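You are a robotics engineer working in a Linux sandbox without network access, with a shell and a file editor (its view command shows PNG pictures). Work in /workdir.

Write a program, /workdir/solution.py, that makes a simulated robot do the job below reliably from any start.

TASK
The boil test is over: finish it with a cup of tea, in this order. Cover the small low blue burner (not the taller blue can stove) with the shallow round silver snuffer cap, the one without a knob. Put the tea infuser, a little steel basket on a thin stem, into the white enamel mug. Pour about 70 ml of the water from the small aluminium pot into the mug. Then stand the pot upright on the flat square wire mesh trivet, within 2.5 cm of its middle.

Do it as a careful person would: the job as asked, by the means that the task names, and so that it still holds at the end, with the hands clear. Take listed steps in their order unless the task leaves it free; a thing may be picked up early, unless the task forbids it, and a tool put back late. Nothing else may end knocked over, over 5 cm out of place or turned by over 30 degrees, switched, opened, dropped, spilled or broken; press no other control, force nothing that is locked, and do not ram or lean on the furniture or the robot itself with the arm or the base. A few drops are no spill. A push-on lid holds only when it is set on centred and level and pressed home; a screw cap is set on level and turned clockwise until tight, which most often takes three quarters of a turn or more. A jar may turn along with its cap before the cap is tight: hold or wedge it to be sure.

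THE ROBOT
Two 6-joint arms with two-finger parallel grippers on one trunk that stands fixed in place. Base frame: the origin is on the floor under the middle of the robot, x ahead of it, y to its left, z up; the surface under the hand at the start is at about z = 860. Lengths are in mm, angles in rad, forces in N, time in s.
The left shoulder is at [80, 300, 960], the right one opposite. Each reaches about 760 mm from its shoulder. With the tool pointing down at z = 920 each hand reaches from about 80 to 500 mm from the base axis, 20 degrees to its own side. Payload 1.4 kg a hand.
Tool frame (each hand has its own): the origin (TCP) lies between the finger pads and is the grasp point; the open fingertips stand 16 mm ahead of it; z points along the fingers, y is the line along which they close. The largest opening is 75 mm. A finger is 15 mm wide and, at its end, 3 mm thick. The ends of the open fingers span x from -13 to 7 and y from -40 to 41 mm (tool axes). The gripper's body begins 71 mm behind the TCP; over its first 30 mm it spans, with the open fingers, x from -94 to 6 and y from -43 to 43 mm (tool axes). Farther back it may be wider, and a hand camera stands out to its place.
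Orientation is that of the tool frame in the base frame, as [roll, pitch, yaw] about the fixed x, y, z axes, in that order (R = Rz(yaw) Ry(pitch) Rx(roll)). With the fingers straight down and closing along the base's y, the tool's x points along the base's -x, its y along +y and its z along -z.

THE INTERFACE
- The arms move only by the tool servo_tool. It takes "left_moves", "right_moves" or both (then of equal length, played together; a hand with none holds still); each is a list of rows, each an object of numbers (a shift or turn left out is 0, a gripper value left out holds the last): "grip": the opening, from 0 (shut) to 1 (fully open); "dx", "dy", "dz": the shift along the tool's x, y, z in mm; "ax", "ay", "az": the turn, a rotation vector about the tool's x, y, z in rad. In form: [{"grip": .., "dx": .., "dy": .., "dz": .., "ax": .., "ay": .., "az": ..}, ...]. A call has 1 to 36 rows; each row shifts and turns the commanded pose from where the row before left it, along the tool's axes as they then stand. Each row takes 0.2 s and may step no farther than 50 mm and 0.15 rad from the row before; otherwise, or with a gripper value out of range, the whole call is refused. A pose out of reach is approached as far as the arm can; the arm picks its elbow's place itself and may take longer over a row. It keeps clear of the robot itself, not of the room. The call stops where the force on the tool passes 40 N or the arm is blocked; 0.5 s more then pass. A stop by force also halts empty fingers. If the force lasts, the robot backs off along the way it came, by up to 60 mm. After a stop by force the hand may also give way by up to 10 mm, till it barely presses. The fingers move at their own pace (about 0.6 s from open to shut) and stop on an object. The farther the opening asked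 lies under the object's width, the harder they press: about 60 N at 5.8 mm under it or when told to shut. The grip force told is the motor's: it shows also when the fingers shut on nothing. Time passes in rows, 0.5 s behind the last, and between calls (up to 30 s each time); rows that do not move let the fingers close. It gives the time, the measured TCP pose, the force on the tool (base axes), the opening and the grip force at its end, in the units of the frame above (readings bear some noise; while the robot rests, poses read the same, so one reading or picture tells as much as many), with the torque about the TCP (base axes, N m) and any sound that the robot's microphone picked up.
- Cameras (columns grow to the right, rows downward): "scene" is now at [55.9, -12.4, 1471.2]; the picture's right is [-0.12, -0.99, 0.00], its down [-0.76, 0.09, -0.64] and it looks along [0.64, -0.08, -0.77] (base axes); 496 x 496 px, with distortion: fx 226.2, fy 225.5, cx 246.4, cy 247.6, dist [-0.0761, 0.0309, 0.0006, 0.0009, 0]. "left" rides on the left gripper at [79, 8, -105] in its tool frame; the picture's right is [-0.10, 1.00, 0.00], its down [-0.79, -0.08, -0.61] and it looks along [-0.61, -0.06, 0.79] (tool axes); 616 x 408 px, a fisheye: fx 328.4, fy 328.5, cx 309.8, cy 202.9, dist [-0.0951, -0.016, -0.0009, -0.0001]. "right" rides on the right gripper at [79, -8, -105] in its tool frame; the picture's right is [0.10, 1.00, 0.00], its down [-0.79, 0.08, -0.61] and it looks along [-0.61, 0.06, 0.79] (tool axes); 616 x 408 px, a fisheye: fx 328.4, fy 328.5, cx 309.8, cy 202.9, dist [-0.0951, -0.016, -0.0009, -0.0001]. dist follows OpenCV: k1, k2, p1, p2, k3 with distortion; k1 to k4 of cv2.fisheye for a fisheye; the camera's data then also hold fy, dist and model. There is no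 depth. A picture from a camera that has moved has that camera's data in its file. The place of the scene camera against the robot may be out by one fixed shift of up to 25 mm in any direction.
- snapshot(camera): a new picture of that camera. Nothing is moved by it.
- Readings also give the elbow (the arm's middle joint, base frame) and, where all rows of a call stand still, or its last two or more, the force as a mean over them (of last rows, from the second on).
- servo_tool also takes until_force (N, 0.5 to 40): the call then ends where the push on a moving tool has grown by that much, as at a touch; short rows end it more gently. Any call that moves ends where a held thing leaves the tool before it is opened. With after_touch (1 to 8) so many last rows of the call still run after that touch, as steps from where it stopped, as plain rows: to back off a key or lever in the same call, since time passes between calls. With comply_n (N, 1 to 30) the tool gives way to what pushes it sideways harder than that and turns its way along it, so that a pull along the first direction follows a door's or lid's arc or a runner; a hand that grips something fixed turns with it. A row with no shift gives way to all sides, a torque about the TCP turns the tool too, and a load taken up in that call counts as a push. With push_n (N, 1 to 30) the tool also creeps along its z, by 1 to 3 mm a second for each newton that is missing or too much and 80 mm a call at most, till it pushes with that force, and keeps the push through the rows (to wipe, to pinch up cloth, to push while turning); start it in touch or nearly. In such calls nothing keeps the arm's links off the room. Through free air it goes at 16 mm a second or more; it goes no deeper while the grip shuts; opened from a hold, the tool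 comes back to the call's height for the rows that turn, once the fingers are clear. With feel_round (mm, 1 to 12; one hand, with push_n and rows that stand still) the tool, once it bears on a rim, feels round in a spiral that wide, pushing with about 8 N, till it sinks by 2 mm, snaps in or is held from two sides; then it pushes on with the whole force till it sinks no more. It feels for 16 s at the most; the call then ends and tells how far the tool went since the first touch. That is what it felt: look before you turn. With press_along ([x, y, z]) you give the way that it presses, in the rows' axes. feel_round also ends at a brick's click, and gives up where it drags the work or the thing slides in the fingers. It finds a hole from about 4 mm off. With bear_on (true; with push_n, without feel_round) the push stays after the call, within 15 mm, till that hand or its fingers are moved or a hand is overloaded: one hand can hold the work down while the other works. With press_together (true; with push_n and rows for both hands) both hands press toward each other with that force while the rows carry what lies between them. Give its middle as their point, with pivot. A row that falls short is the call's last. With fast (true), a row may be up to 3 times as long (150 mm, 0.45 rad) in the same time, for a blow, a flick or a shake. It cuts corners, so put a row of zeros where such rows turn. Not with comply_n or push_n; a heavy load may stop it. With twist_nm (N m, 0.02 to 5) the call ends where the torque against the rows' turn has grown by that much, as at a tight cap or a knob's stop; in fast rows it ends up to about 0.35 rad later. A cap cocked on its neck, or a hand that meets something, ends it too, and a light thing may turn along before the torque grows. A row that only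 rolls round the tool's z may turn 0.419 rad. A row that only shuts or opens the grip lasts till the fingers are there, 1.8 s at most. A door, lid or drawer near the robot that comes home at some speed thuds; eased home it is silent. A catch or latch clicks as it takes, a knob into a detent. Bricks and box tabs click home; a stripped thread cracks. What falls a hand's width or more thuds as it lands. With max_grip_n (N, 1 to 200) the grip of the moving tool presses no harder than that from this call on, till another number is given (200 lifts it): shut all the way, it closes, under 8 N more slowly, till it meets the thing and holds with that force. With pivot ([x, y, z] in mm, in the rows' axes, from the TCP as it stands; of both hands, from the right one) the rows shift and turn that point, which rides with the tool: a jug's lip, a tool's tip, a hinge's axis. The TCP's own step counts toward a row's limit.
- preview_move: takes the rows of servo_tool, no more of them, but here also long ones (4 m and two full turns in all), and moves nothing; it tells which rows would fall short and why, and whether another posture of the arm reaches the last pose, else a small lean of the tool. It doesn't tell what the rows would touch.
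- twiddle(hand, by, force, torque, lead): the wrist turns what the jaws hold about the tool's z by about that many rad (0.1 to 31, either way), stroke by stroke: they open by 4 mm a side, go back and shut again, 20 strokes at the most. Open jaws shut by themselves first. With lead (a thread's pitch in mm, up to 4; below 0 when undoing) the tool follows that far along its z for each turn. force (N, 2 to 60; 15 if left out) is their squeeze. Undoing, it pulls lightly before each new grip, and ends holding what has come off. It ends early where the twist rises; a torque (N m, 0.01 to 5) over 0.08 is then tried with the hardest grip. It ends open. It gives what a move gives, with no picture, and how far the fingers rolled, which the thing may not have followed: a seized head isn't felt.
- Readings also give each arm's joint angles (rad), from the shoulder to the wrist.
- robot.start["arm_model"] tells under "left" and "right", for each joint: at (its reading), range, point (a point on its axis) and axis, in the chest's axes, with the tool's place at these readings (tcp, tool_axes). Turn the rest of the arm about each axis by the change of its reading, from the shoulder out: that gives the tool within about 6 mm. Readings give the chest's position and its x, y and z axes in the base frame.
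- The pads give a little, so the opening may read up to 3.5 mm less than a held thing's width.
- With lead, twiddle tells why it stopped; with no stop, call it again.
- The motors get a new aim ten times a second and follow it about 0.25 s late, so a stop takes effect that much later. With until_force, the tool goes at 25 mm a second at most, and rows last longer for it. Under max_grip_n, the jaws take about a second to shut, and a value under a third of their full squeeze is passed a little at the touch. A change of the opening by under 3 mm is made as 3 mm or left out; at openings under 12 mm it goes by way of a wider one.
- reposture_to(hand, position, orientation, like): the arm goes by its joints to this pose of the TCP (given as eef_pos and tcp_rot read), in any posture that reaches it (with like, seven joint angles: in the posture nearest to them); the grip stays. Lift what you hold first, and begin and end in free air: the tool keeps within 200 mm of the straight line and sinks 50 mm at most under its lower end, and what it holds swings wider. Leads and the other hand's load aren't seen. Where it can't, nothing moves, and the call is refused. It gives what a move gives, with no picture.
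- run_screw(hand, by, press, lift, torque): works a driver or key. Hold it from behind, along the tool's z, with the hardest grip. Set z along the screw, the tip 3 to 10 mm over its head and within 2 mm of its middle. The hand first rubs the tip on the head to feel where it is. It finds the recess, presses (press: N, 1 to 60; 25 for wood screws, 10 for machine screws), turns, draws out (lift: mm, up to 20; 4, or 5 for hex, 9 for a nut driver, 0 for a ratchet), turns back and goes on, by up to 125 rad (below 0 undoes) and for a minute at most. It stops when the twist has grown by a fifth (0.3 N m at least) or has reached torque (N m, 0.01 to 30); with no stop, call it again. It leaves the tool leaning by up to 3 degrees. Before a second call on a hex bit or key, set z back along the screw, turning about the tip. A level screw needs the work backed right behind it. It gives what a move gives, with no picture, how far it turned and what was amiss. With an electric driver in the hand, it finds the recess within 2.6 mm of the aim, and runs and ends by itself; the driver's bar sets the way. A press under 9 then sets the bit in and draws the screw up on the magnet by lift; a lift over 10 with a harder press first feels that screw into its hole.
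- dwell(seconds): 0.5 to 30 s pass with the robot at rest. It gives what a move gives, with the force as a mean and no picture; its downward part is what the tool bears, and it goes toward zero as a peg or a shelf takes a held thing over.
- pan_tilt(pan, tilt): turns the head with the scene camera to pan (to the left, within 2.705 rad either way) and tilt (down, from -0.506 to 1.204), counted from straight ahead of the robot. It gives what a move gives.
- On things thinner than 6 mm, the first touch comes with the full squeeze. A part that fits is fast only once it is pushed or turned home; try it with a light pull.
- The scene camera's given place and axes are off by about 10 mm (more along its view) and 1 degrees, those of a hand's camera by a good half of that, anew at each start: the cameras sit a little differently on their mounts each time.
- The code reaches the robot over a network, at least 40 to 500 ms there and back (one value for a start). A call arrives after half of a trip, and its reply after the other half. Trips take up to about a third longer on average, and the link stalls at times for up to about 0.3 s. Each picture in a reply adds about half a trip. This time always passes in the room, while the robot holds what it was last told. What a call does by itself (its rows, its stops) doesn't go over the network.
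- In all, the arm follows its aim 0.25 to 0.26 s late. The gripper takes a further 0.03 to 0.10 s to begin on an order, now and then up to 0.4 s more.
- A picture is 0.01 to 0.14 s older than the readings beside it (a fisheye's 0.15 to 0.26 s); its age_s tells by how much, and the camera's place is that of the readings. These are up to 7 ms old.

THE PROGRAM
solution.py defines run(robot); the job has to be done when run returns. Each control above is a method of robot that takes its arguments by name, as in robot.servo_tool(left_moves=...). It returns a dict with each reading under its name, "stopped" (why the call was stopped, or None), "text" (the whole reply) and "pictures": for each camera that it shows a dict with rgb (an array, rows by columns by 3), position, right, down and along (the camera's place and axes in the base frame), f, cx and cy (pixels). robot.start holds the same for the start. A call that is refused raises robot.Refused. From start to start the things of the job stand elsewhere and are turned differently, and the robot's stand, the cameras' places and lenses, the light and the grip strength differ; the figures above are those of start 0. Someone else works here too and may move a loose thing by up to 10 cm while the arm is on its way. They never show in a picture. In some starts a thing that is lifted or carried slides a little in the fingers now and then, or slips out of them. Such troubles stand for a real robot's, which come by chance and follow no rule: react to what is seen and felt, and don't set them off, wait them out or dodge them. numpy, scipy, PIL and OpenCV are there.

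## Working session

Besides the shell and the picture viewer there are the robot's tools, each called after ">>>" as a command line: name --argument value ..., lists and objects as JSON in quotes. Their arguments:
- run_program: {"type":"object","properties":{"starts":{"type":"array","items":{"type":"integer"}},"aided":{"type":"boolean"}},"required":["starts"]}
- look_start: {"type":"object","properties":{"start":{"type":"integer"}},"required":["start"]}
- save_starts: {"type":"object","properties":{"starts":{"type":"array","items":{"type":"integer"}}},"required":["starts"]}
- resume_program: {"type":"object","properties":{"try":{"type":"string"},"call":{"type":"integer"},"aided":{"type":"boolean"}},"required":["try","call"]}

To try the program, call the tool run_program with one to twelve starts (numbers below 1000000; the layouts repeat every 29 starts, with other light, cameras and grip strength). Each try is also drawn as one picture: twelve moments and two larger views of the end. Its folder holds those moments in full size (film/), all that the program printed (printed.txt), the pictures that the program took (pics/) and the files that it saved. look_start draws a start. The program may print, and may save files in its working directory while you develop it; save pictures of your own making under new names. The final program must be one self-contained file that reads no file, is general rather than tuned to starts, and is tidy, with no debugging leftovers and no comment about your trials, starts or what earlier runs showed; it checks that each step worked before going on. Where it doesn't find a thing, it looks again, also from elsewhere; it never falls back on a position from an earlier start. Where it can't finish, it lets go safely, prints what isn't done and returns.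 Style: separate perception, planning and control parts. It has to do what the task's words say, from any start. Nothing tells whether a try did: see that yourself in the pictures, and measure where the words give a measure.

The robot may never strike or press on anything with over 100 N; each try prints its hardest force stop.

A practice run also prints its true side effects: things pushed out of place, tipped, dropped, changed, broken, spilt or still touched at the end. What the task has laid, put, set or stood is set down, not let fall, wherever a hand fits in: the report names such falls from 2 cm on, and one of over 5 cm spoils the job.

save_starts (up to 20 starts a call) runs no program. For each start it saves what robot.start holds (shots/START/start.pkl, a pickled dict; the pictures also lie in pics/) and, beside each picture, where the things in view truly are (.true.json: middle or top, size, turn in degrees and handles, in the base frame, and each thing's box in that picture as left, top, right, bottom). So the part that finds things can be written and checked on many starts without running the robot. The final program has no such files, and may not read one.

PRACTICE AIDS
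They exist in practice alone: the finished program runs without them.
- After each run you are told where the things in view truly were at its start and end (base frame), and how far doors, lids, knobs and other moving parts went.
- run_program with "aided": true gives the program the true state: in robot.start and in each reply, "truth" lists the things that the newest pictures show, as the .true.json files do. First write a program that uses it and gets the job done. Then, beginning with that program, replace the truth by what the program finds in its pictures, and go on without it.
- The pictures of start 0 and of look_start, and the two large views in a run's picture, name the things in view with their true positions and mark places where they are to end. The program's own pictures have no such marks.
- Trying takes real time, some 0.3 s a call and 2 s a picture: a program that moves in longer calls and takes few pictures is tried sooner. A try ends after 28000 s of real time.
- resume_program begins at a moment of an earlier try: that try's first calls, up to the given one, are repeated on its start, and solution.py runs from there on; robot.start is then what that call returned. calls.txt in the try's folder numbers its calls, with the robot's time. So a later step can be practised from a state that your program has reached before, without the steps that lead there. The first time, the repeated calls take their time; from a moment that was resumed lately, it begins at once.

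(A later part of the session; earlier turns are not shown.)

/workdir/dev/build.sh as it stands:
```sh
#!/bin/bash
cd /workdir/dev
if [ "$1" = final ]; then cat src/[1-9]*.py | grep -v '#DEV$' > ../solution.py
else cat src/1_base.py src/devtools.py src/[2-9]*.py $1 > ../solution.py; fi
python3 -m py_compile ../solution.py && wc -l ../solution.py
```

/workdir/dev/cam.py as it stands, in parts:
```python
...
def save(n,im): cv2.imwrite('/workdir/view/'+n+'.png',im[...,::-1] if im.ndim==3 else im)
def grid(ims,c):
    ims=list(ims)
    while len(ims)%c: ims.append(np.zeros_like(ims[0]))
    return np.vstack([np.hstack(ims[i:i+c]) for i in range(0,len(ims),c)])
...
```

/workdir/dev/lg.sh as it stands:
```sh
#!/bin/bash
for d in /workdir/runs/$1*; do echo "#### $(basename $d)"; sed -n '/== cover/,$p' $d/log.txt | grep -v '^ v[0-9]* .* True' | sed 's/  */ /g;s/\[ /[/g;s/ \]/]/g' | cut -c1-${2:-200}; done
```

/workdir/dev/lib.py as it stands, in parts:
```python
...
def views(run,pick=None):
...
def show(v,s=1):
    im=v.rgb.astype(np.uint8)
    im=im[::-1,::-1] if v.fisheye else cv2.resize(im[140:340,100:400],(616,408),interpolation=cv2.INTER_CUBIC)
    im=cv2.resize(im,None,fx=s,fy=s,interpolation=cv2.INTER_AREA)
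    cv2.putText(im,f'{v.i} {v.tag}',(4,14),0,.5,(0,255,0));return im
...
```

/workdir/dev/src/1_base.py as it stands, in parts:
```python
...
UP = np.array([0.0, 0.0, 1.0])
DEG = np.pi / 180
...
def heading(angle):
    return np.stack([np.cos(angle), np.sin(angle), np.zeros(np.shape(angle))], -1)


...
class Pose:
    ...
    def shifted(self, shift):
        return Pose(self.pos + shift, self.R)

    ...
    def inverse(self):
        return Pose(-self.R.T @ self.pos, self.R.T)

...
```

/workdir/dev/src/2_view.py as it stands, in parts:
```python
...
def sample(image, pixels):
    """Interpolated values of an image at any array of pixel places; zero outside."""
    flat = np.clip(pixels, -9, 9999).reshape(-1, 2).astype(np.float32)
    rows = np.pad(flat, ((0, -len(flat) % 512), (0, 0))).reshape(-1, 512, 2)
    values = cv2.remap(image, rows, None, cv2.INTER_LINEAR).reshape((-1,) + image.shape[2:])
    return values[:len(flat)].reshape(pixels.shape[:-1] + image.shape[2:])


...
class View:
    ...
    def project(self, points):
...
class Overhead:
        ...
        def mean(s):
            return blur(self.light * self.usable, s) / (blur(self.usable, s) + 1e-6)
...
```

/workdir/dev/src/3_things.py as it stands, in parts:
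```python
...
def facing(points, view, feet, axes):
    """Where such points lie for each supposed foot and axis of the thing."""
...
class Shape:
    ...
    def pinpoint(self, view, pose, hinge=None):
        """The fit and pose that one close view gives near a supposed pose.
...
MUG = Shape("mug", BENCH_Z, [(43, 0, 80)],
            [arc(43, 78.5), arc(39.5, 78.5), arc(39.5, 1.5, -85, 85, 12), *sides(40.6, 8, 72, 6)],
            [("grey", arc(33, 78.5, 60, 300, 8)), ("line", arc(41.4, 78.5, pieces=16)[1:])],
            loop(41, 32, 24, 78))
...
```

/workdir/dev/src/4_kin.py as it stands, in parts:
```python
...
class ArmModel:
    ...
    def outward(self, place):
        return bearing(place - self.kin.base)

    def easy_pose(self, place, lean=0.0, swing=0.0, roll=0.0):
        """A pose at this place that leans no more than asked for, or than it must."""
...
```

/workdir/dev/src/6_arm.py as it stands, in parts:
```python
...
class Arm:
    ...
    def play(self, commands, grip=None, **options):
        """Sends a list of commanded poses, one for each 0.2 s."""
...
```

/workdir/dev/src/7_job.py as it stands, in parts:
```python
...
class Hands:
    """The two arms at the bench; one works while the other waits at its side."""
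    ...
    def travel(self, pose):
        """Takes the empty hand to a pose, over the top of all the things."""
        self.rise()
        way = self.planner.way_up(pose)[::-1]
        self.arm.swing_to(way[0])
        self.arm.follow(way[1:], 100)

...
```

>>> run_program --starts '[5]' --aided true

```text
start 5: the program ran to its end; ended at 563 s after 317 calls; force stops 0; side effects: none; picture: runs/010_start5/film.png
truly, at the start (base frame, mm): silver snuffer cap middle [625.0, 105.0, 871.0], turned 62.0 degrees; small blue burner middle [646.0, 13.0, 873.0], turned -89.0 degrees; steel tea infuser middle [358.0, 122.0, 912.0], turned 79.0 degrees; enamel mug middle [383.0, -279.0, 900.0], turned -166.0 degrees; aluminium pot middle [667.0, -93.0, 891.0], turned 49.0 degrees; mesh trivet top top [495.0, -20.0, 862.0], turned -90.0 degrees; scale power button middle [669.0, -232.0, 876.0], slid to -0.0 (shut 0.0, open 2.0); scale tare button middle [693.0, -315.0, 876.0], slid to -0.0 (shut 0.0, open 2.0); black digital scale middle [736.0, -257.0, 869.0], turned -74.0 degrees; white bottle cap middle [740.0, -395.0, 867.0], turned -90.0 degrees; green long lighter middle [619.0, 413.0, 870.0], turned -86.0 degrees; square mesh trivet middle [495.0, -20.0, 861.0], turned -90.0 degrees; teaspoon middle [605.0, -550.0, 867.0], turned -87.0 degrees; aluminium heat sheet middle [694.0, -20.0, 861.0], turned -90.0 degrees; stopwatch start button middle [717.0, 442.0, 878.0], slid to -0.0 (shut 0.0, open 2.0); aluminium pot lid middle [745.0, 355.0, 870.0], turned -90.0 degrees
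truly, at the end (base frame, mm): silver snuffer cap middle [645.0, 19.0, 879.0], turned 57.0 degrees; small blue burner middle [642.0, 19.0, 873.0], turned -89.0 degrees; steel tea infuser middle [407.0, -263.0, 916.0], turned 31.0 degrees; enamel mug middle [384.0, -279.0, 900.0], turned -166.0 degrees; aluminium pot middle [493.0, -16.0, 891.0], turned 63.0 degrees; mesh trivet top top [495.0, -20.0, 862.0], turned -90.0 degrees; lighter trigger middle [617.0, 440.0, 881.0], slid to -0.0 (shut 0.0, open 3.0); green long lighter middle [619.0, 413.0, 870.0], turned -86.0 degrees; teaspoon middle [605.0, -550.0, 867.0], turned -87.0 degrees; scale tare button middle [693.0, -315.0, 876.0], slid to -0.0 (shut 0.0, open 2.0); scale power button middle [669.0, -232.0, 876.0], slid to -0.0 (shut 0.0, open 2.0)
truly, parts that move: scale power button slides from 0 (shut) to 2 (open) mm: -0 at the start, -0 to -0 on the way, -0 at the end; scale tare button slides from 0 (shut) to 2 (open) mm: -0 at the start, -0 to -0 on the way, -0 at the end; stopwatch start button slides from 0 (shut) to 2 (open) mm: -0 at the start, -0 to -0 on the way, -0 at the end; thermometer power button slides from 0 (shut) to 2 (open) mm: -0 at the start, -0 to -0 on the way, -0 at the end; lighter trigger slides from 0 (shut) to 3 (open) mm: -0 at the start, -0 to -0 on the way, -0 at the end; stopwatch reset button slides from 0 (shut) to 2 (open) mm: -0 at the start, -0 to -0 on the way, -0 at the end
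```

```bash
cd /workdir; dev/lg.sh 010
```

```text
#### 010_start5
== cover the burner 43 85.4
 v11 pot 0.72 [-1 0] | bur 0.88 [0 0] | snu 0.62 [-1 0]
pick snuffer cap c49 left lean 50 swing 0 (24, 20)
 v12 ready 0.68 [3.03 -0.48 -0.44] vs truth [17.5 -20.5 -0.4] tilt 0.0/0
 shut 63.5 [0.81 -1.49 -0.1] lag [-0.79 0.77 -5.31] vs truth [17.5 -19.5 -0.4] tilt 0.0/0
 v13 load 0.67 gap 63.5 [-0.8 0.3 1.4 -0. -0.4] vs truth [19.1 -20.9 1.1] tilt 0.7/1
 v14 load 0.66 gap 63.5 [0.4 -0.1 -0.3 -0. 0.4] vs truth [16.8 -24.4 3.2] tilt 0.3/1
 v14 pot 0.34 sight 0.7 wide 0.34 [13 -15] | bur 0.82 [12 -11]
SETBACK 70 the snuffer cap can't be set down there as it is held
 v15 pot 0.65 [2 -4] | bur 0.88 [-14 15] | snu 0.70 [0 0]
 v16 pot 0.63 [1 -3] | bur 0.88 [0 0] | snu 0.61 [-2 -2]
 v17 pot 0.76 [2 -3] | bur 0.82 [2 0]
 v18 pot 0.68 [2 -2] | bur 0.89 [0 0] | snu 0.55 [2 0]
pick snuffer cap c95 left lean 50 swing -5 (24, 13)
 v19 ready 0.71 [0.84 -0.44 -5.87] vs truth [19.2 -20.9 -2.3] tilt 0.0/0
 shut 63.9 [0.35 0.19 -0.24] lag [-0.77 -1.9 -5.45] vs truth [18.2 -21.9 -2.3] tilt 0.0/0
 v20 load 0.69 gap 63.9 [-0.2 0.3 -1.7 -0. 1.1] vs truth [17.5 -21.4 -1.] tilt 2.0/1
 v21 load 0.77 gap 63.9 [-0.6 -0.6 0.9 0. 0.] vs truth [16.8 -22.9 -0.5] tilt 0.8/0
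 v21 pot 0.40 sight 0.7 wide 0.40 [-2 2] | bur 0.80 [2 -2]
 v22 load 0.75 gap 63.9 [0.8 0.6 -1.1 0. -0.8] vs truth [14.7 -21.7 -1.] tilt 1.2/1
 v22 pot 0.54 [-2 2] | bur 0.90 [0 0]
 v23 load 0.74 gap 63.9 [0.1 -0.1 0. -0. 0.4] vs truth [14.7 -21.9 -1.] tilt 0.8/1
 burner 0.82 [-0.18 -0.62 0.48] vs truth [16.8 -22.1 -0.] tilt 0.0/0
 down [-0.44 -0.46 1.33] lag [0.84 -0.15 -4.63]
 v24 load 0.71 gap 63.9 [-0.1 -0. -0.1 0. 0.] vs truth [13.6 -22.6 -0.6] tilt 0.5/1
 v25 pot 0.73 [-1 -1] | snu 0.78 [2 -1]
 END [2.17 -2.1 9.4] cap [645.0, 19.0, 879.0] yaw 57.0 tilt 0 z [870.0, 889.0] burner [642.0, 19.0, 873.0] yaw -89.0 tilt 0 z [862.0, 884.0]
== put the infuser into the mug 145 255.9
 v26 mug 0.67 [0 -6] | pot 0.78 [0 0] | snu 0.63 [0 -2] | inf 0.67 [2 -1] | tri 0.52 [2 -4]
 v27 mug 0.75 [-2 -6] | pot 0.76 [1 2] | snu 0.68 [-2 2] | inf 0.69 [0 -2] | tri 0.59 [2 -4]
pick infuser c154 right lean 28 swing 0 (24, 0)
 v28 ready 0.77 [-0.55 3.04 1.59] vs truth [18.9 -10. 2.1] tilt 0.0/0
 shut 10.2 [-1.78 -0.45 -4.28] lag [1.15 -0.27 -0.32] vs truth [19.9 -11. 1.1] tilt 0.0/1
 v29 load 0.62 gap 10.2 [0.3 -1.1 -2.9 0. -0.7] vs truth [18.7 -12.7 4.1] tilt 1.5/1
 v30 load 0.60 gap 10.2 [0.6 0.1 -1.2 0. 0.4] vs truth [4.1 -13.2 5.2] tilt 0.7/1
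 v30 mug 0.73 [-2 -2] | pot 0.80 [4 2] | snu 0.68 [4 2] | tri 0.61 [4 -4]
 v31 load 0.57 gap 10.2 [-0.4 0. 0.1 0. -0.4] vs truth [4.2 -15.4 4.4] tilt 0.1/1
 v31 pot 0.75 [0 0] | snu 0.66 [2 0] | tri 0.66 [2 -4]
 down [2.02 -0.09 4.29] lag [-2.8 -2.11 -11.04]
 v32 load 0.44 gap 10.2 [0.5 0.2 -0.4 -0. -0.8] vs truth [3.6 -14.8 3.5] tilt 1.8/1
 v33 mug 0.35 sight 0.9 wide 0.35 [2 -4] | tri 0.63 [2 -4]
 END infuser [407.0, -263.0, 916.0] yaw 31.0 tilt 0 z [864.0, 969.0] mug [384.0, -279.0, 900.0] yaw -166.0 tilt 0 z [860.0, 940.0]
== pour the water and stand the pot on the trivet 193 336.9
 v34 pot 0.75 [0 0] | snu 0.68 [0 2]
 water [[0.75, 95.47], [0.22, 97.0], [0.69, 93.94]] handle 159.0 177.0 pot [667.0, -93.0, 891.0] yaw 49.0 tilt 0 z [862.0, 920.0]
 v37 pot 0.76 [-1 -1] | snu 0.69 [0 -2]
pick pot c212 right lean 46 swing 0 (24, 0)
 v38 ready 0.64 [-0.3 0.03 1.32] vs truth [10.4 -26.2 1.2] tilt 0.0/0
 shut 63.2 [-1.42 -0.21 -6.03] lag [1.31 0.08 9.67] vs truth [10.4 -24.2 1.2] tilt 0.0/0
 v39 load 0.34 gap 63.2 [-0.7 0.4 1.7 0. 1.5] vs truth [13.1 -23.3 0.2] tilt 0.4/1
 v40 load 0.58 gap 63.2 [0.1 0.1 -2.2 -0. -0.7] vs truth [5.9 -11.6 2.2] tilt 0.5/1
 v40 mug 0.35 sight 0.7 wide 0.35 [0 -3] | snu 0.65 [6 -1] | tri 0.50 [7 -4]
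 v41 load 0.48 gap 63.2 [-0.5 -0.4 0.6 0. 0.] vs truth [6.1 -14.8 2.3] tilt 0.4/1
 v41 snu 0.59 [4 -2] | tri 0.58 [6 -4]
pour c239 32.4 67.8 way -53 hand -10
 v42 load 0.50 gap 63.2 [-0.4 0. 2.2 0. -1.9] vs truth [6.8 -13.2 -2.3] tilt 31.1/32
 v42 snu 0.57 [5 2] | tri 0.61 [4 0]
 at last [3.16 0.44 3.72] 66.15108569741257
 v43 load 0.42 gap 63.2 [0.5 -0.1 -0.8 0. 1.1] vs truth [2.3 -11.8 -5.2] tilt 66.9/66
 at last [0.1 -0.04 0.65] 68.78614888280433
 v44 load 0.39 gap 63.2 [0.3 -0. -0.3 0. 0.] vs truth [2. -12.1 -4.9] tilt 68.8/68
 v45 load 0.51 gap 63.2 [0.8 0.3 0. -0. 1.5] vs truth [13.7 -14.3 1.] tilt 2.0/1
 v45 tri 0.79 [2 -2]
 v46 load 0.44 gap 63.2 [-0.3 -0.1 0.3 0. 0.] vs truth [15.3 -17.7 -0.1] tilt 2.0/1
 v46 
 down [1.23 -0.01 0.6] lag [0.47 -1.14 -3.97]
 v47 load 0.42 gap 63.2 [-0.2 0. 0.3 0. 0.] vs truth [15.7 -16.5 -0.1] tilt 0.4/2
 v48 pot 0.72 [-1 -2] | snu 0.79 [-2 -2]
 water [[0.76, 37.24], [0.8, 38.07], [0.64, 35.58]] handle -168.60955493698086 174.0 pot [493.0, -16.0, 891.0] yaw 63.0 tilt 0 z [862.0, 921.0]
 END poured 58.234411943623066 [0.84 -1.78 2.57] trivet [495.0, -20.0, 861.0] yaw -90.0 tilt 0 z [860.0, 862.0]
 v51 mug 0.13 sight 0.9 wide 0.12 [-12 -4] | pot 0.66 [0 0]
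 search mug 0.56 [404. -288. 860.]
 v56 mug 0.46 [-2 -4] | pot 0.65 [0 2]
```

```bash
cd /workdir/dev; cat > t3.py <<'E'
from lib import *
L=pickle.load(open(glob.glob('/workdir/runs/010*/lag.pkl')[0],'rb'))
prev={}
for side,Q,q,t,load,c,lag,pos in L:
    if 155<=c<=167 or 214<=c<=229: print(c,t,len(Q),'dcmd',((Q[-1]-(Q[-2] if len(Q)>1 else prev[side]))/DEG).round(1),'lag',((Q[-1]-q)/DEG).round(2),pos.round(1))
    prev[side]=Q[-1]
V={v.i:v for v in views('010*',lambda i,d:i in(33,40,42,43,44,51,56,48))}
for i in(33,51,56):
    v=V[i];f,p=MUG.pinpoint(v,Pose(np.array([403,-290,860.]),np.eye(3)));print(v.i,f,p.pos,[sample(v.cues.classes[n],v.project(facing(q,v,p.pos[None],UP))).mean() for n,q in MUG.colours])
save('a',grid([show(V[i],.62) for i in (33,40,42,43,44,48,51,56)],4))
E
python3 t3.py
```

```text
155 280.5 22 dcmd [ 3.7  1.5 -1.3 -1.   0.   0. ] lag [ 0.11  0.38 -0.12 -0.38  0.05 -0.02] [ 344.9   96.7 1003.4]
156 281.7 1 dcmd [ 0.1 -0.3  1.6 -1.2  0.  -0. ] lag [ 0.09 -0.09  1.02 -0.71  0.03 -0.06] [ 345.3   99.2 1000.9]
157 282.8 1 dcmd [ 0.1 -0.1  0.9 -0.7  0.  -0.1] lag [ 0.08 -0.06  0.78 -0.54  0.   -0.26] [344.6  99.5 996.2]
158 283.9 1 dcmd [0. 0. 0. 0. 0. 0.] lag [ 0.13  0.06  0.32 -0.26  0.03 -0.21] [344.7  99.  995. ]
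160 286.2 2 dcmd [ 0.1  1.4 -0.7 -0.7  0.1  0.1] lag [ 0.29  0.53 -0.23 -0.42  0.21 -0.02] [349.2 107.2 982. ]
161 287.3 1 dcmd [ 0.2  0.5 -0.5 -0.2  0.2  0.2] lag [ 0.36  0.4  -0.06 -0.32  0.37  0.15] [350.5 110.6 981. ]
162 288.9 3 dcmd [ 0.   0.8  0.2 -0.9  0.1  0.1] lag [ 0.13  0.63  0.12 -0.32  0.06  0.2 ] [355.2 119.5 964.8]
163 290.0 1 dcmd [-0.2  0.2  0.3 -0.1 -0.3  0.1] lag [ 0.03  0.45  0.39 -0.28  0.02  0.35] [356.  119.6 961.9]
164 291.1 1 dcmd [-0.2 -0.2  0.3  0.1 -0.1  0.1] lag [-0.03  0.29  0.39 -0.11 -0.03  0.23] [356.3 118.9 960.9]
165 292.3 1 dcmd [-0.1 -0.1 -0.   0.2 -0.1 -0.1] lag [-0.1   0.21  0.27  0.13 -0.13  0.05] [356.5 118.6 960.9]
166 296.2 2 dcmd [0. 0. 0. 0. 0. 0.] lag [-0.1   0.02  0.05 -0.15  0.07  0.04] [354.9 117.4 957.8]
167 297.5 2 dcmd [-0.   0.4 -2.8  2.1  0.  -0.1] lag [-0.16  0.21 -0.24 -0.02  0.04 -0.12] [355.9 117.8 977.2]
214 375.0 4 dcmd [ 0.  -0.2  4.1 -3.8  0.   0. ] lag [-0.29 -1.43  0.94 -0.83 -0.09 -0.36] [ 639.4 -108.   925.6]
215 376.4 2 dcmd [-0.1 -0.7  0.4 -0.4 -0.1 -0.2] lag [-0.42 -1.61  0.72 -0.76 -0.23 -0.58] [ 640.  -109.8  932.5]
216 377.6 1 dcmd [-0.1 -0.2 -0.1  0.  -0.1 -0.2] lag [-0.27 -1.35  0.39 -0.32 -0.04 -0.46] [ 641.6 -111.8  937.1]
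217 378.7 1 dcmd [0. 0. 0. 0. 0. 0.] lag [-0.23 -1.35  0.49 -0.42 -0.02 -0.43] [ 641.7 -112.1  937.5]
219 381.1 2 dcmd [ 0.1  2.6 -3.2  0.8  0.1  0.1] lag [-0.12  0.71 -0.63  0.34  0.21 -0.3 ] [ 653.8 -107.2  938.7]
220 382.3 1 dcmd [ 0.2  2.4 -3.6  2.9  0.2  0.2] lag [-0.06  0.9  -0.89  0.5   0.3  -0.09] [ 653.8 -106.4  931.5]
221 383.4 1 dcmd [ 0.1 -0.   1.8 -1.7  0.2  0.2] lag [-0.03  0.76  0.17 -0.02  0.38  0.03] [ 655.  -105.1  927.9]
222 384.9 3 dcmd [ 0.   2.3 -3.1  0.8  0.   0. ] lag [ 0.01  1.06 -1.06  0.6   0.34  0.04] [ 667.7 -101.   905.4]
223 386.0 1 dcmd [ 0.   0.2 -0.9  0.5 -0.   0. ] lag [ 0.04  0.11  0.67 -0.5   0.23  0.08] [ 669.4 -100.8  907. ]
224 387.1 1 dcmd [ 0.  -1.   1.7 -1.1 -0.1  0. ] lag [ 0.02 -0.57  0.18  0.11  0.14  0.07] [ 668.4 -100.3  899.1]
225 388.3 1 dcmd [-0.  -0.7 -0.2  0.3 -0.1 -0. ] lag [ 0.03 -1.24  0.66 -0.49  0.14  0.09] [ 667.7 -100.7  901.7]
226 390.4 2 dcmd [0. 0. 0. 0. 0. 0.] lag [-0.02 -1.11  0.54 -0.56  0.07  0.13] [ 667.1 -100.5  902.1]
227 392.0 3 dcmd [-0.   0.3 -2.   1.5 -0.   0. ] lag [-0.02 -0.72 -0.15 -1.16 -0.08  0.13] [ 665.1 -101.7  921.2]
228 393.2 1 dcmd [-0.   0.3 -0.5 -0.7 -0.1 -0. ] lag [-0.06 -0.67  0.81 -1.72 -0.03  0.08] [669.1 -99.9 928.6]
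229 394.3 1 dcmd [0. 0. 0. 0. 0. 0.] lag [-0.06 -0.88  1.29 -2.05 -0.1   0.12] [ 669.2 -100.1  928.8]
33 0.5868952636146127 [ 400.82 -289.91  860.37] [np.float32(1.0), np.float32(0.52629054)]
51 0.6069363207039343 [ 401.1  -289.59  859.7 ] [np.float32(1.0), np.float32(0.560266)]
56 0.6403997179453892 [ 400.33 -290.17  861.42] [np.float32(1.0), np.float32(0.6411933)]
```

View /workdir/view/a.png

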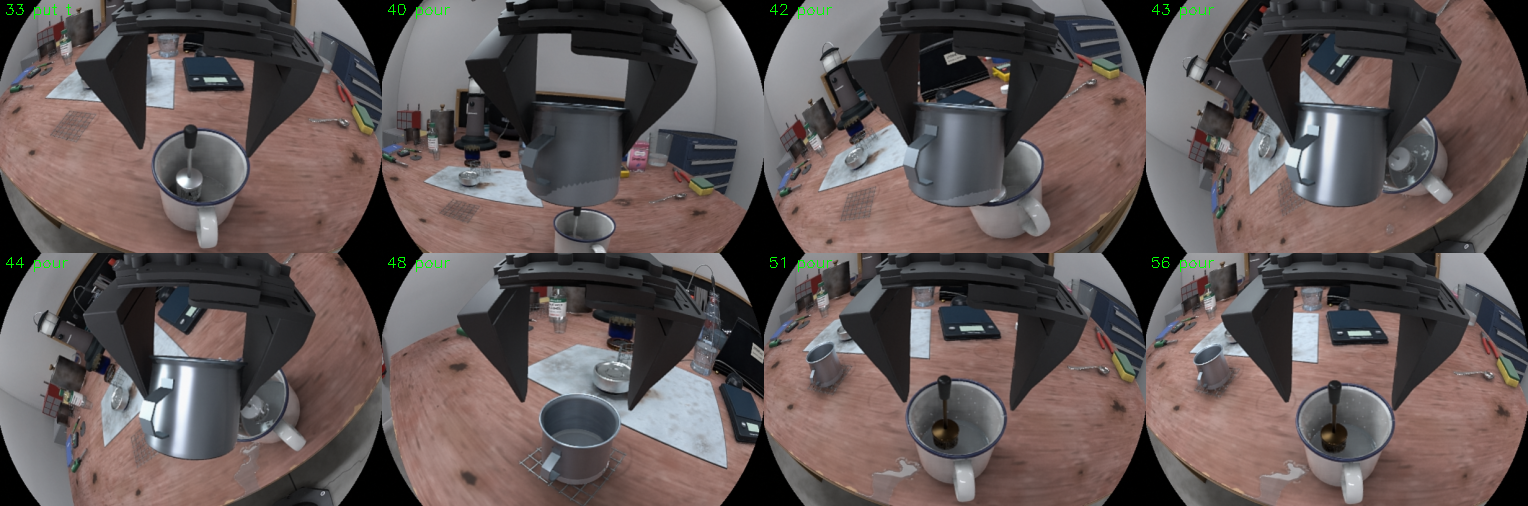

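```bash
cd /workdir/dev; cat > x1.py <<'E'
def _run(robot):
    H=Hands(robot);H.arm=a=H.arms['right'];a.model.mount=Pose(np.array([79.,-8,-105]),np.eye(3))
    for P,lean in (([650,-190,975],50),([430,-120,1000],28)):
        p=a.model.easy_pose(np.array(P,float),lean*DEG);H.travel(p);out=heading(a.model.outward(p.pos))
        print('spare',a.kin.inverse(p)[1])
        def st():
            d=a.read-p;return f"({d[:3]@out:.1f},{d[2]:.1f},{d[3:]@np.cross(UP,out)/DEG:.1f})"
        o=[st()]
        for i in range(4): a.play([a.command]*3);o.append(st())
        print('rest',*o)
        for name,d,n in (('up',2*UP,8),('down',-2*UP,12),('up',2*UP,4),('in',-2*out,5),('out',2*out,5)):
            o=[]
            for i in range(n): a.play([a.command.shifted(d)]);o.append(st())
            a.play([a.command]*8);print(name,((a.command-p)[:3]@out).round(),(a.command-p)[2].round(),*o,'rest',st())
        for d in (15*UP,-15*UP):
            a.play([p.shifted(d)]*2+[p.shifted(d*k/5) for k in range(4,-1,-1)]);o=[st()];a.play([p]*5);o.append(st())
            a.play([p.shifted(UP*z) for z in (5,-4.5,4,-3.5,3,-2.5,2,-1,0)]);print('from',d[2],*o,'dither',st())
E
./build.sh x1.py
```

```text
1730 ../solution.py
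```

>>> run_program --starts '[5]' --aided true

```text
start 5: the program ran to its end; ended at 157 s after 104 calls; force stops 0; side effects: none; picture: runs/011_start5/film.png
truly, at the start (base frame, mm): silver snuffer cap middle [625.0, 105.0, 871.0], turned 62.0 degrees; small blue burner middle [646.0, 13.0, 873.0], turned -89.0 degrees; steel tea infuser middle [358.0, 122.0, 912.0], turned 79.0 degrees; enamel mug middle [383.0, -279.0, 900.0], turned -166.0 degrees; aluminium pot middle [667.0, -93.0, 891.0], turned 49.0 degrees; mesh trivet top top [495.0, -20.0, 862.0], turned -90.0 degrees; scale power button middle [669.0, -232.0, 876.0], slid to -0.0 (shut 0.0, open 2.0); scale tare button middle [693.0, -315.0, 876.0], slid to -0.0 (shut 0.0, open 2.0); black digital scale middle [736.0, -257.0, 869.0], turned -74.0 degrees; white bottle cap middle [740.0, -395.0, 867.0], turned -90.0 degrees; green long lighter middle [619.0, 413.0, 870.0], turned -86.0 degrees; square mesh trivet middle [495.0, -20.0, 861.0], turned -90.0 degrees; teaspoon middle [605.0, -550.0, 867.0], turned -87.0 degrees; aluminium heat sheet middle [694.0, -20.0, 861.0], turned -90.0 degrees; stopwatch start button middle [717.0, 442.0, 878.0], slid to -0.0 (shut 0.0, open 2.0); aluminium pot lid middle [745.0, 355.0, 870.0], turned -90.0 degrees
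truly, at the end (base frame, mm): silver snuffer cap middle [625.0, 105.0, 871.0], turned 62.0 degrees; small blue burner middle [646.0, 13.0, 873.0], turned -89.0 degrees; steel tea infuser middle [358.0, 122.0, 912.0], turned 79.0 degrees; enamel mug middle [383.0, -279.0, 900.0], turned -166.0 degrees; aluminium pot middle [667.0, -93.0, 891.0], turned 49.0 degrees; mesh trivet top top [495.0, -20.0, 862.0], turned -90.0 degrees; square mesh trivet middle [495.0, -20.0, 861.0], turned -90.0 degrees; green long lighter middle [619.0, 413.0, 870.0], turned -86.0 degrees; scale power button middle [669.0, -232.0, 876.0], slid to -0.0 (shut 0.0, open 2.0); aluminium heat sheet middle [694.0, -20.0, 861.0], turned -90.0 degrees; scale tare button middle [693.0, -315.0, 876.0], slid to -0.0 (shut 0.0, open 2.0); aluminium pot lid middle [745.0, 355.0, 870.0], turned -90.0 degrees; small mesh pot stand middle [739.0, 18.0, 880.0], turned -62.0 degrees; black digital scale middle [736.0, -257.0, 869.0], turned -74.0 degrees; grey stopwatch middle [735.0, 450.0, 868.0], turned -102.0 degrees; small measuring cup middle [795.0, 255.0, 880.0], turned -70.0 degrees
truly, parts that move: scale power button slides from 0 (shut) to 2 (open) mm: -0 at the start, -0 to -0 on the way, -0 at the end; scale tare button slides from 0 (shut) to 2 (open) mm: -0 at the start, -0 to -0 on the way, -0 at the end; stopwatch start button slides from 0 (shut) to 2 (open) mm: -0 at the start, -0 to -0 on the way, -0 at the end
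```

```bash
cd /workdir; cat runs/011*/log.txt
```

```text
spare 45.80039762061233
rest (-1.1,-0.9,0.3) (-1.2,-0.9,0.3) (-1.2,-0.9,0.3) (-1.1,-0.9,0.3) (-1.1,-1.0,0.3)
up 0.0 16.0 (-1.1,-0.9,0.3) (-0.6,1.5,0.1) (-0.6,1.8,0.1) (-0.4,3.8,0.1) (-0.1,7.2,-0.1) (0.3,10.2,-0.2) (-0.6,10.4,-0.0) (0.0,13.7,-0.2) rest (0.1,13.9,-0.2)
down 0.0 -8.0 (0.2,14.3,-0.3) (0.2,13.8,-0.2) (-0.2,10.6,-0.1) (-0.2,9.5,-0.1) (-0.4,8.0,-0.1) (0.1,5.6,-0.1) (-0.3,2.4,-0.0) (-0.0,1.2,-0.1) (-0.1,-0.9,-0.0) (-0.0,-2.4,-0.1) (0.0,-4.7,-0.1) (-0.2,-6.5,-0.1) rest (-0.3,-6.9,-0.0)
up 0.0 0.0 (-0.4,-6.7,-0.0) (-0.3,-6.2,-0.0) (-0.2,-5.4,0.1) (0.0,-2.6,-0.0) rest (0.1,-2.3,-0.1)
in -10.0 0.0 (0.1,-1.8,-0.1) (-2.5,-5.8,0.4) (-5.7,-8.4,0.9) (-7.5,-8.5,0.9) (-10.2,-8.5,0.9) rest (-10.3,-8.5,0.9)
out 0.0 0.0 (-10.1,-8.5,0.9) (-7.3,-3.2,0.2) (-4.9,1.9,-0.5) (-3.1,3.8,-0.7) (-0.0,4.0,-0.7) rest (0.0,4.3,-0.8)
from 15.0 (-0.5,6.0,-0.5) (-0.5,5.8,-0.4) dither (-0.7,2.6,-0.3)
from -15.0 (-0.6,0.5,-0.4) (-0.5,0.5,-0.4) dither (-0.4,2.7,-0.3)
spare 97.71079970246063
rest (1.5,-1.7,0.1) (1.4,-1.6,0.1) (1.4,-1.6,0.1) (1.4,-1.6,0.1) (1.4,-1.6,0.1)
up 0.0 16.0 (0.2,-1.8,0.4) (-0.8,-0.9,0.6) (-0.4,1.8,0.5) (-0.9,3.8,0.5) (-0.5,6.7,0.4) (-0.2,9.3,0.3) (-0.6,10.5,0.3) (-0.7,13.9,0.3) rest (-0.6,14.1,0.2)
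down 0.0 -8.0 (-0.6,14.1,0.2) (-0.5,12.6,0.2) (-0.2,11.0,0.2) (0.1,8.8,0.2) (-0.2,6.0,0.3) (0.5,4.5,0.2) (0.4,1.6,0.3) (0.2,-0.4,0.3) (0.5,-2.2,0.3) (-0.3,-5.5,0.6) (0.1,-6.4,0.4) (0.1,-9.4,0.4) rest (0.0,-9.4,0.5)
up 0.0 0.0 (0.0,-9.4,0.5) (-0.2,-8.6,0.5) (-0.3,-7.1,0.5) (-0.5,-4.9,0.5) rest (-0.4,-4.8,0.5)
in -10.0 0.0 (-0.5,-4.5,0.5) (-2.1,-2.7,0.3) (-3.4,-1.9,0.2) (-6.5,-2.6,0.4) (-8.9,-2.4,0.5) rest (-9.0,-2.5,0.5)
out 0.0 0.0 (-8.9,-2.6,0.5) (-8.9,-2.6,0.5) (-6.7,0.5,-0.0) (-4.5,-0.4,-0.0) (-1.8,0.6,-0.2) rest (-1.5,0.3,-0.2)
from 15.0 (0.1,4.5,-0.3) (-0.3,3.6,-0.2) dither (-0.5,0.7,-0.0)
from -15.0 (-0.9,-1.9,0.1) (-0.7,-1.7,0.1) dither (-0.4,0.4,-0.0)
```

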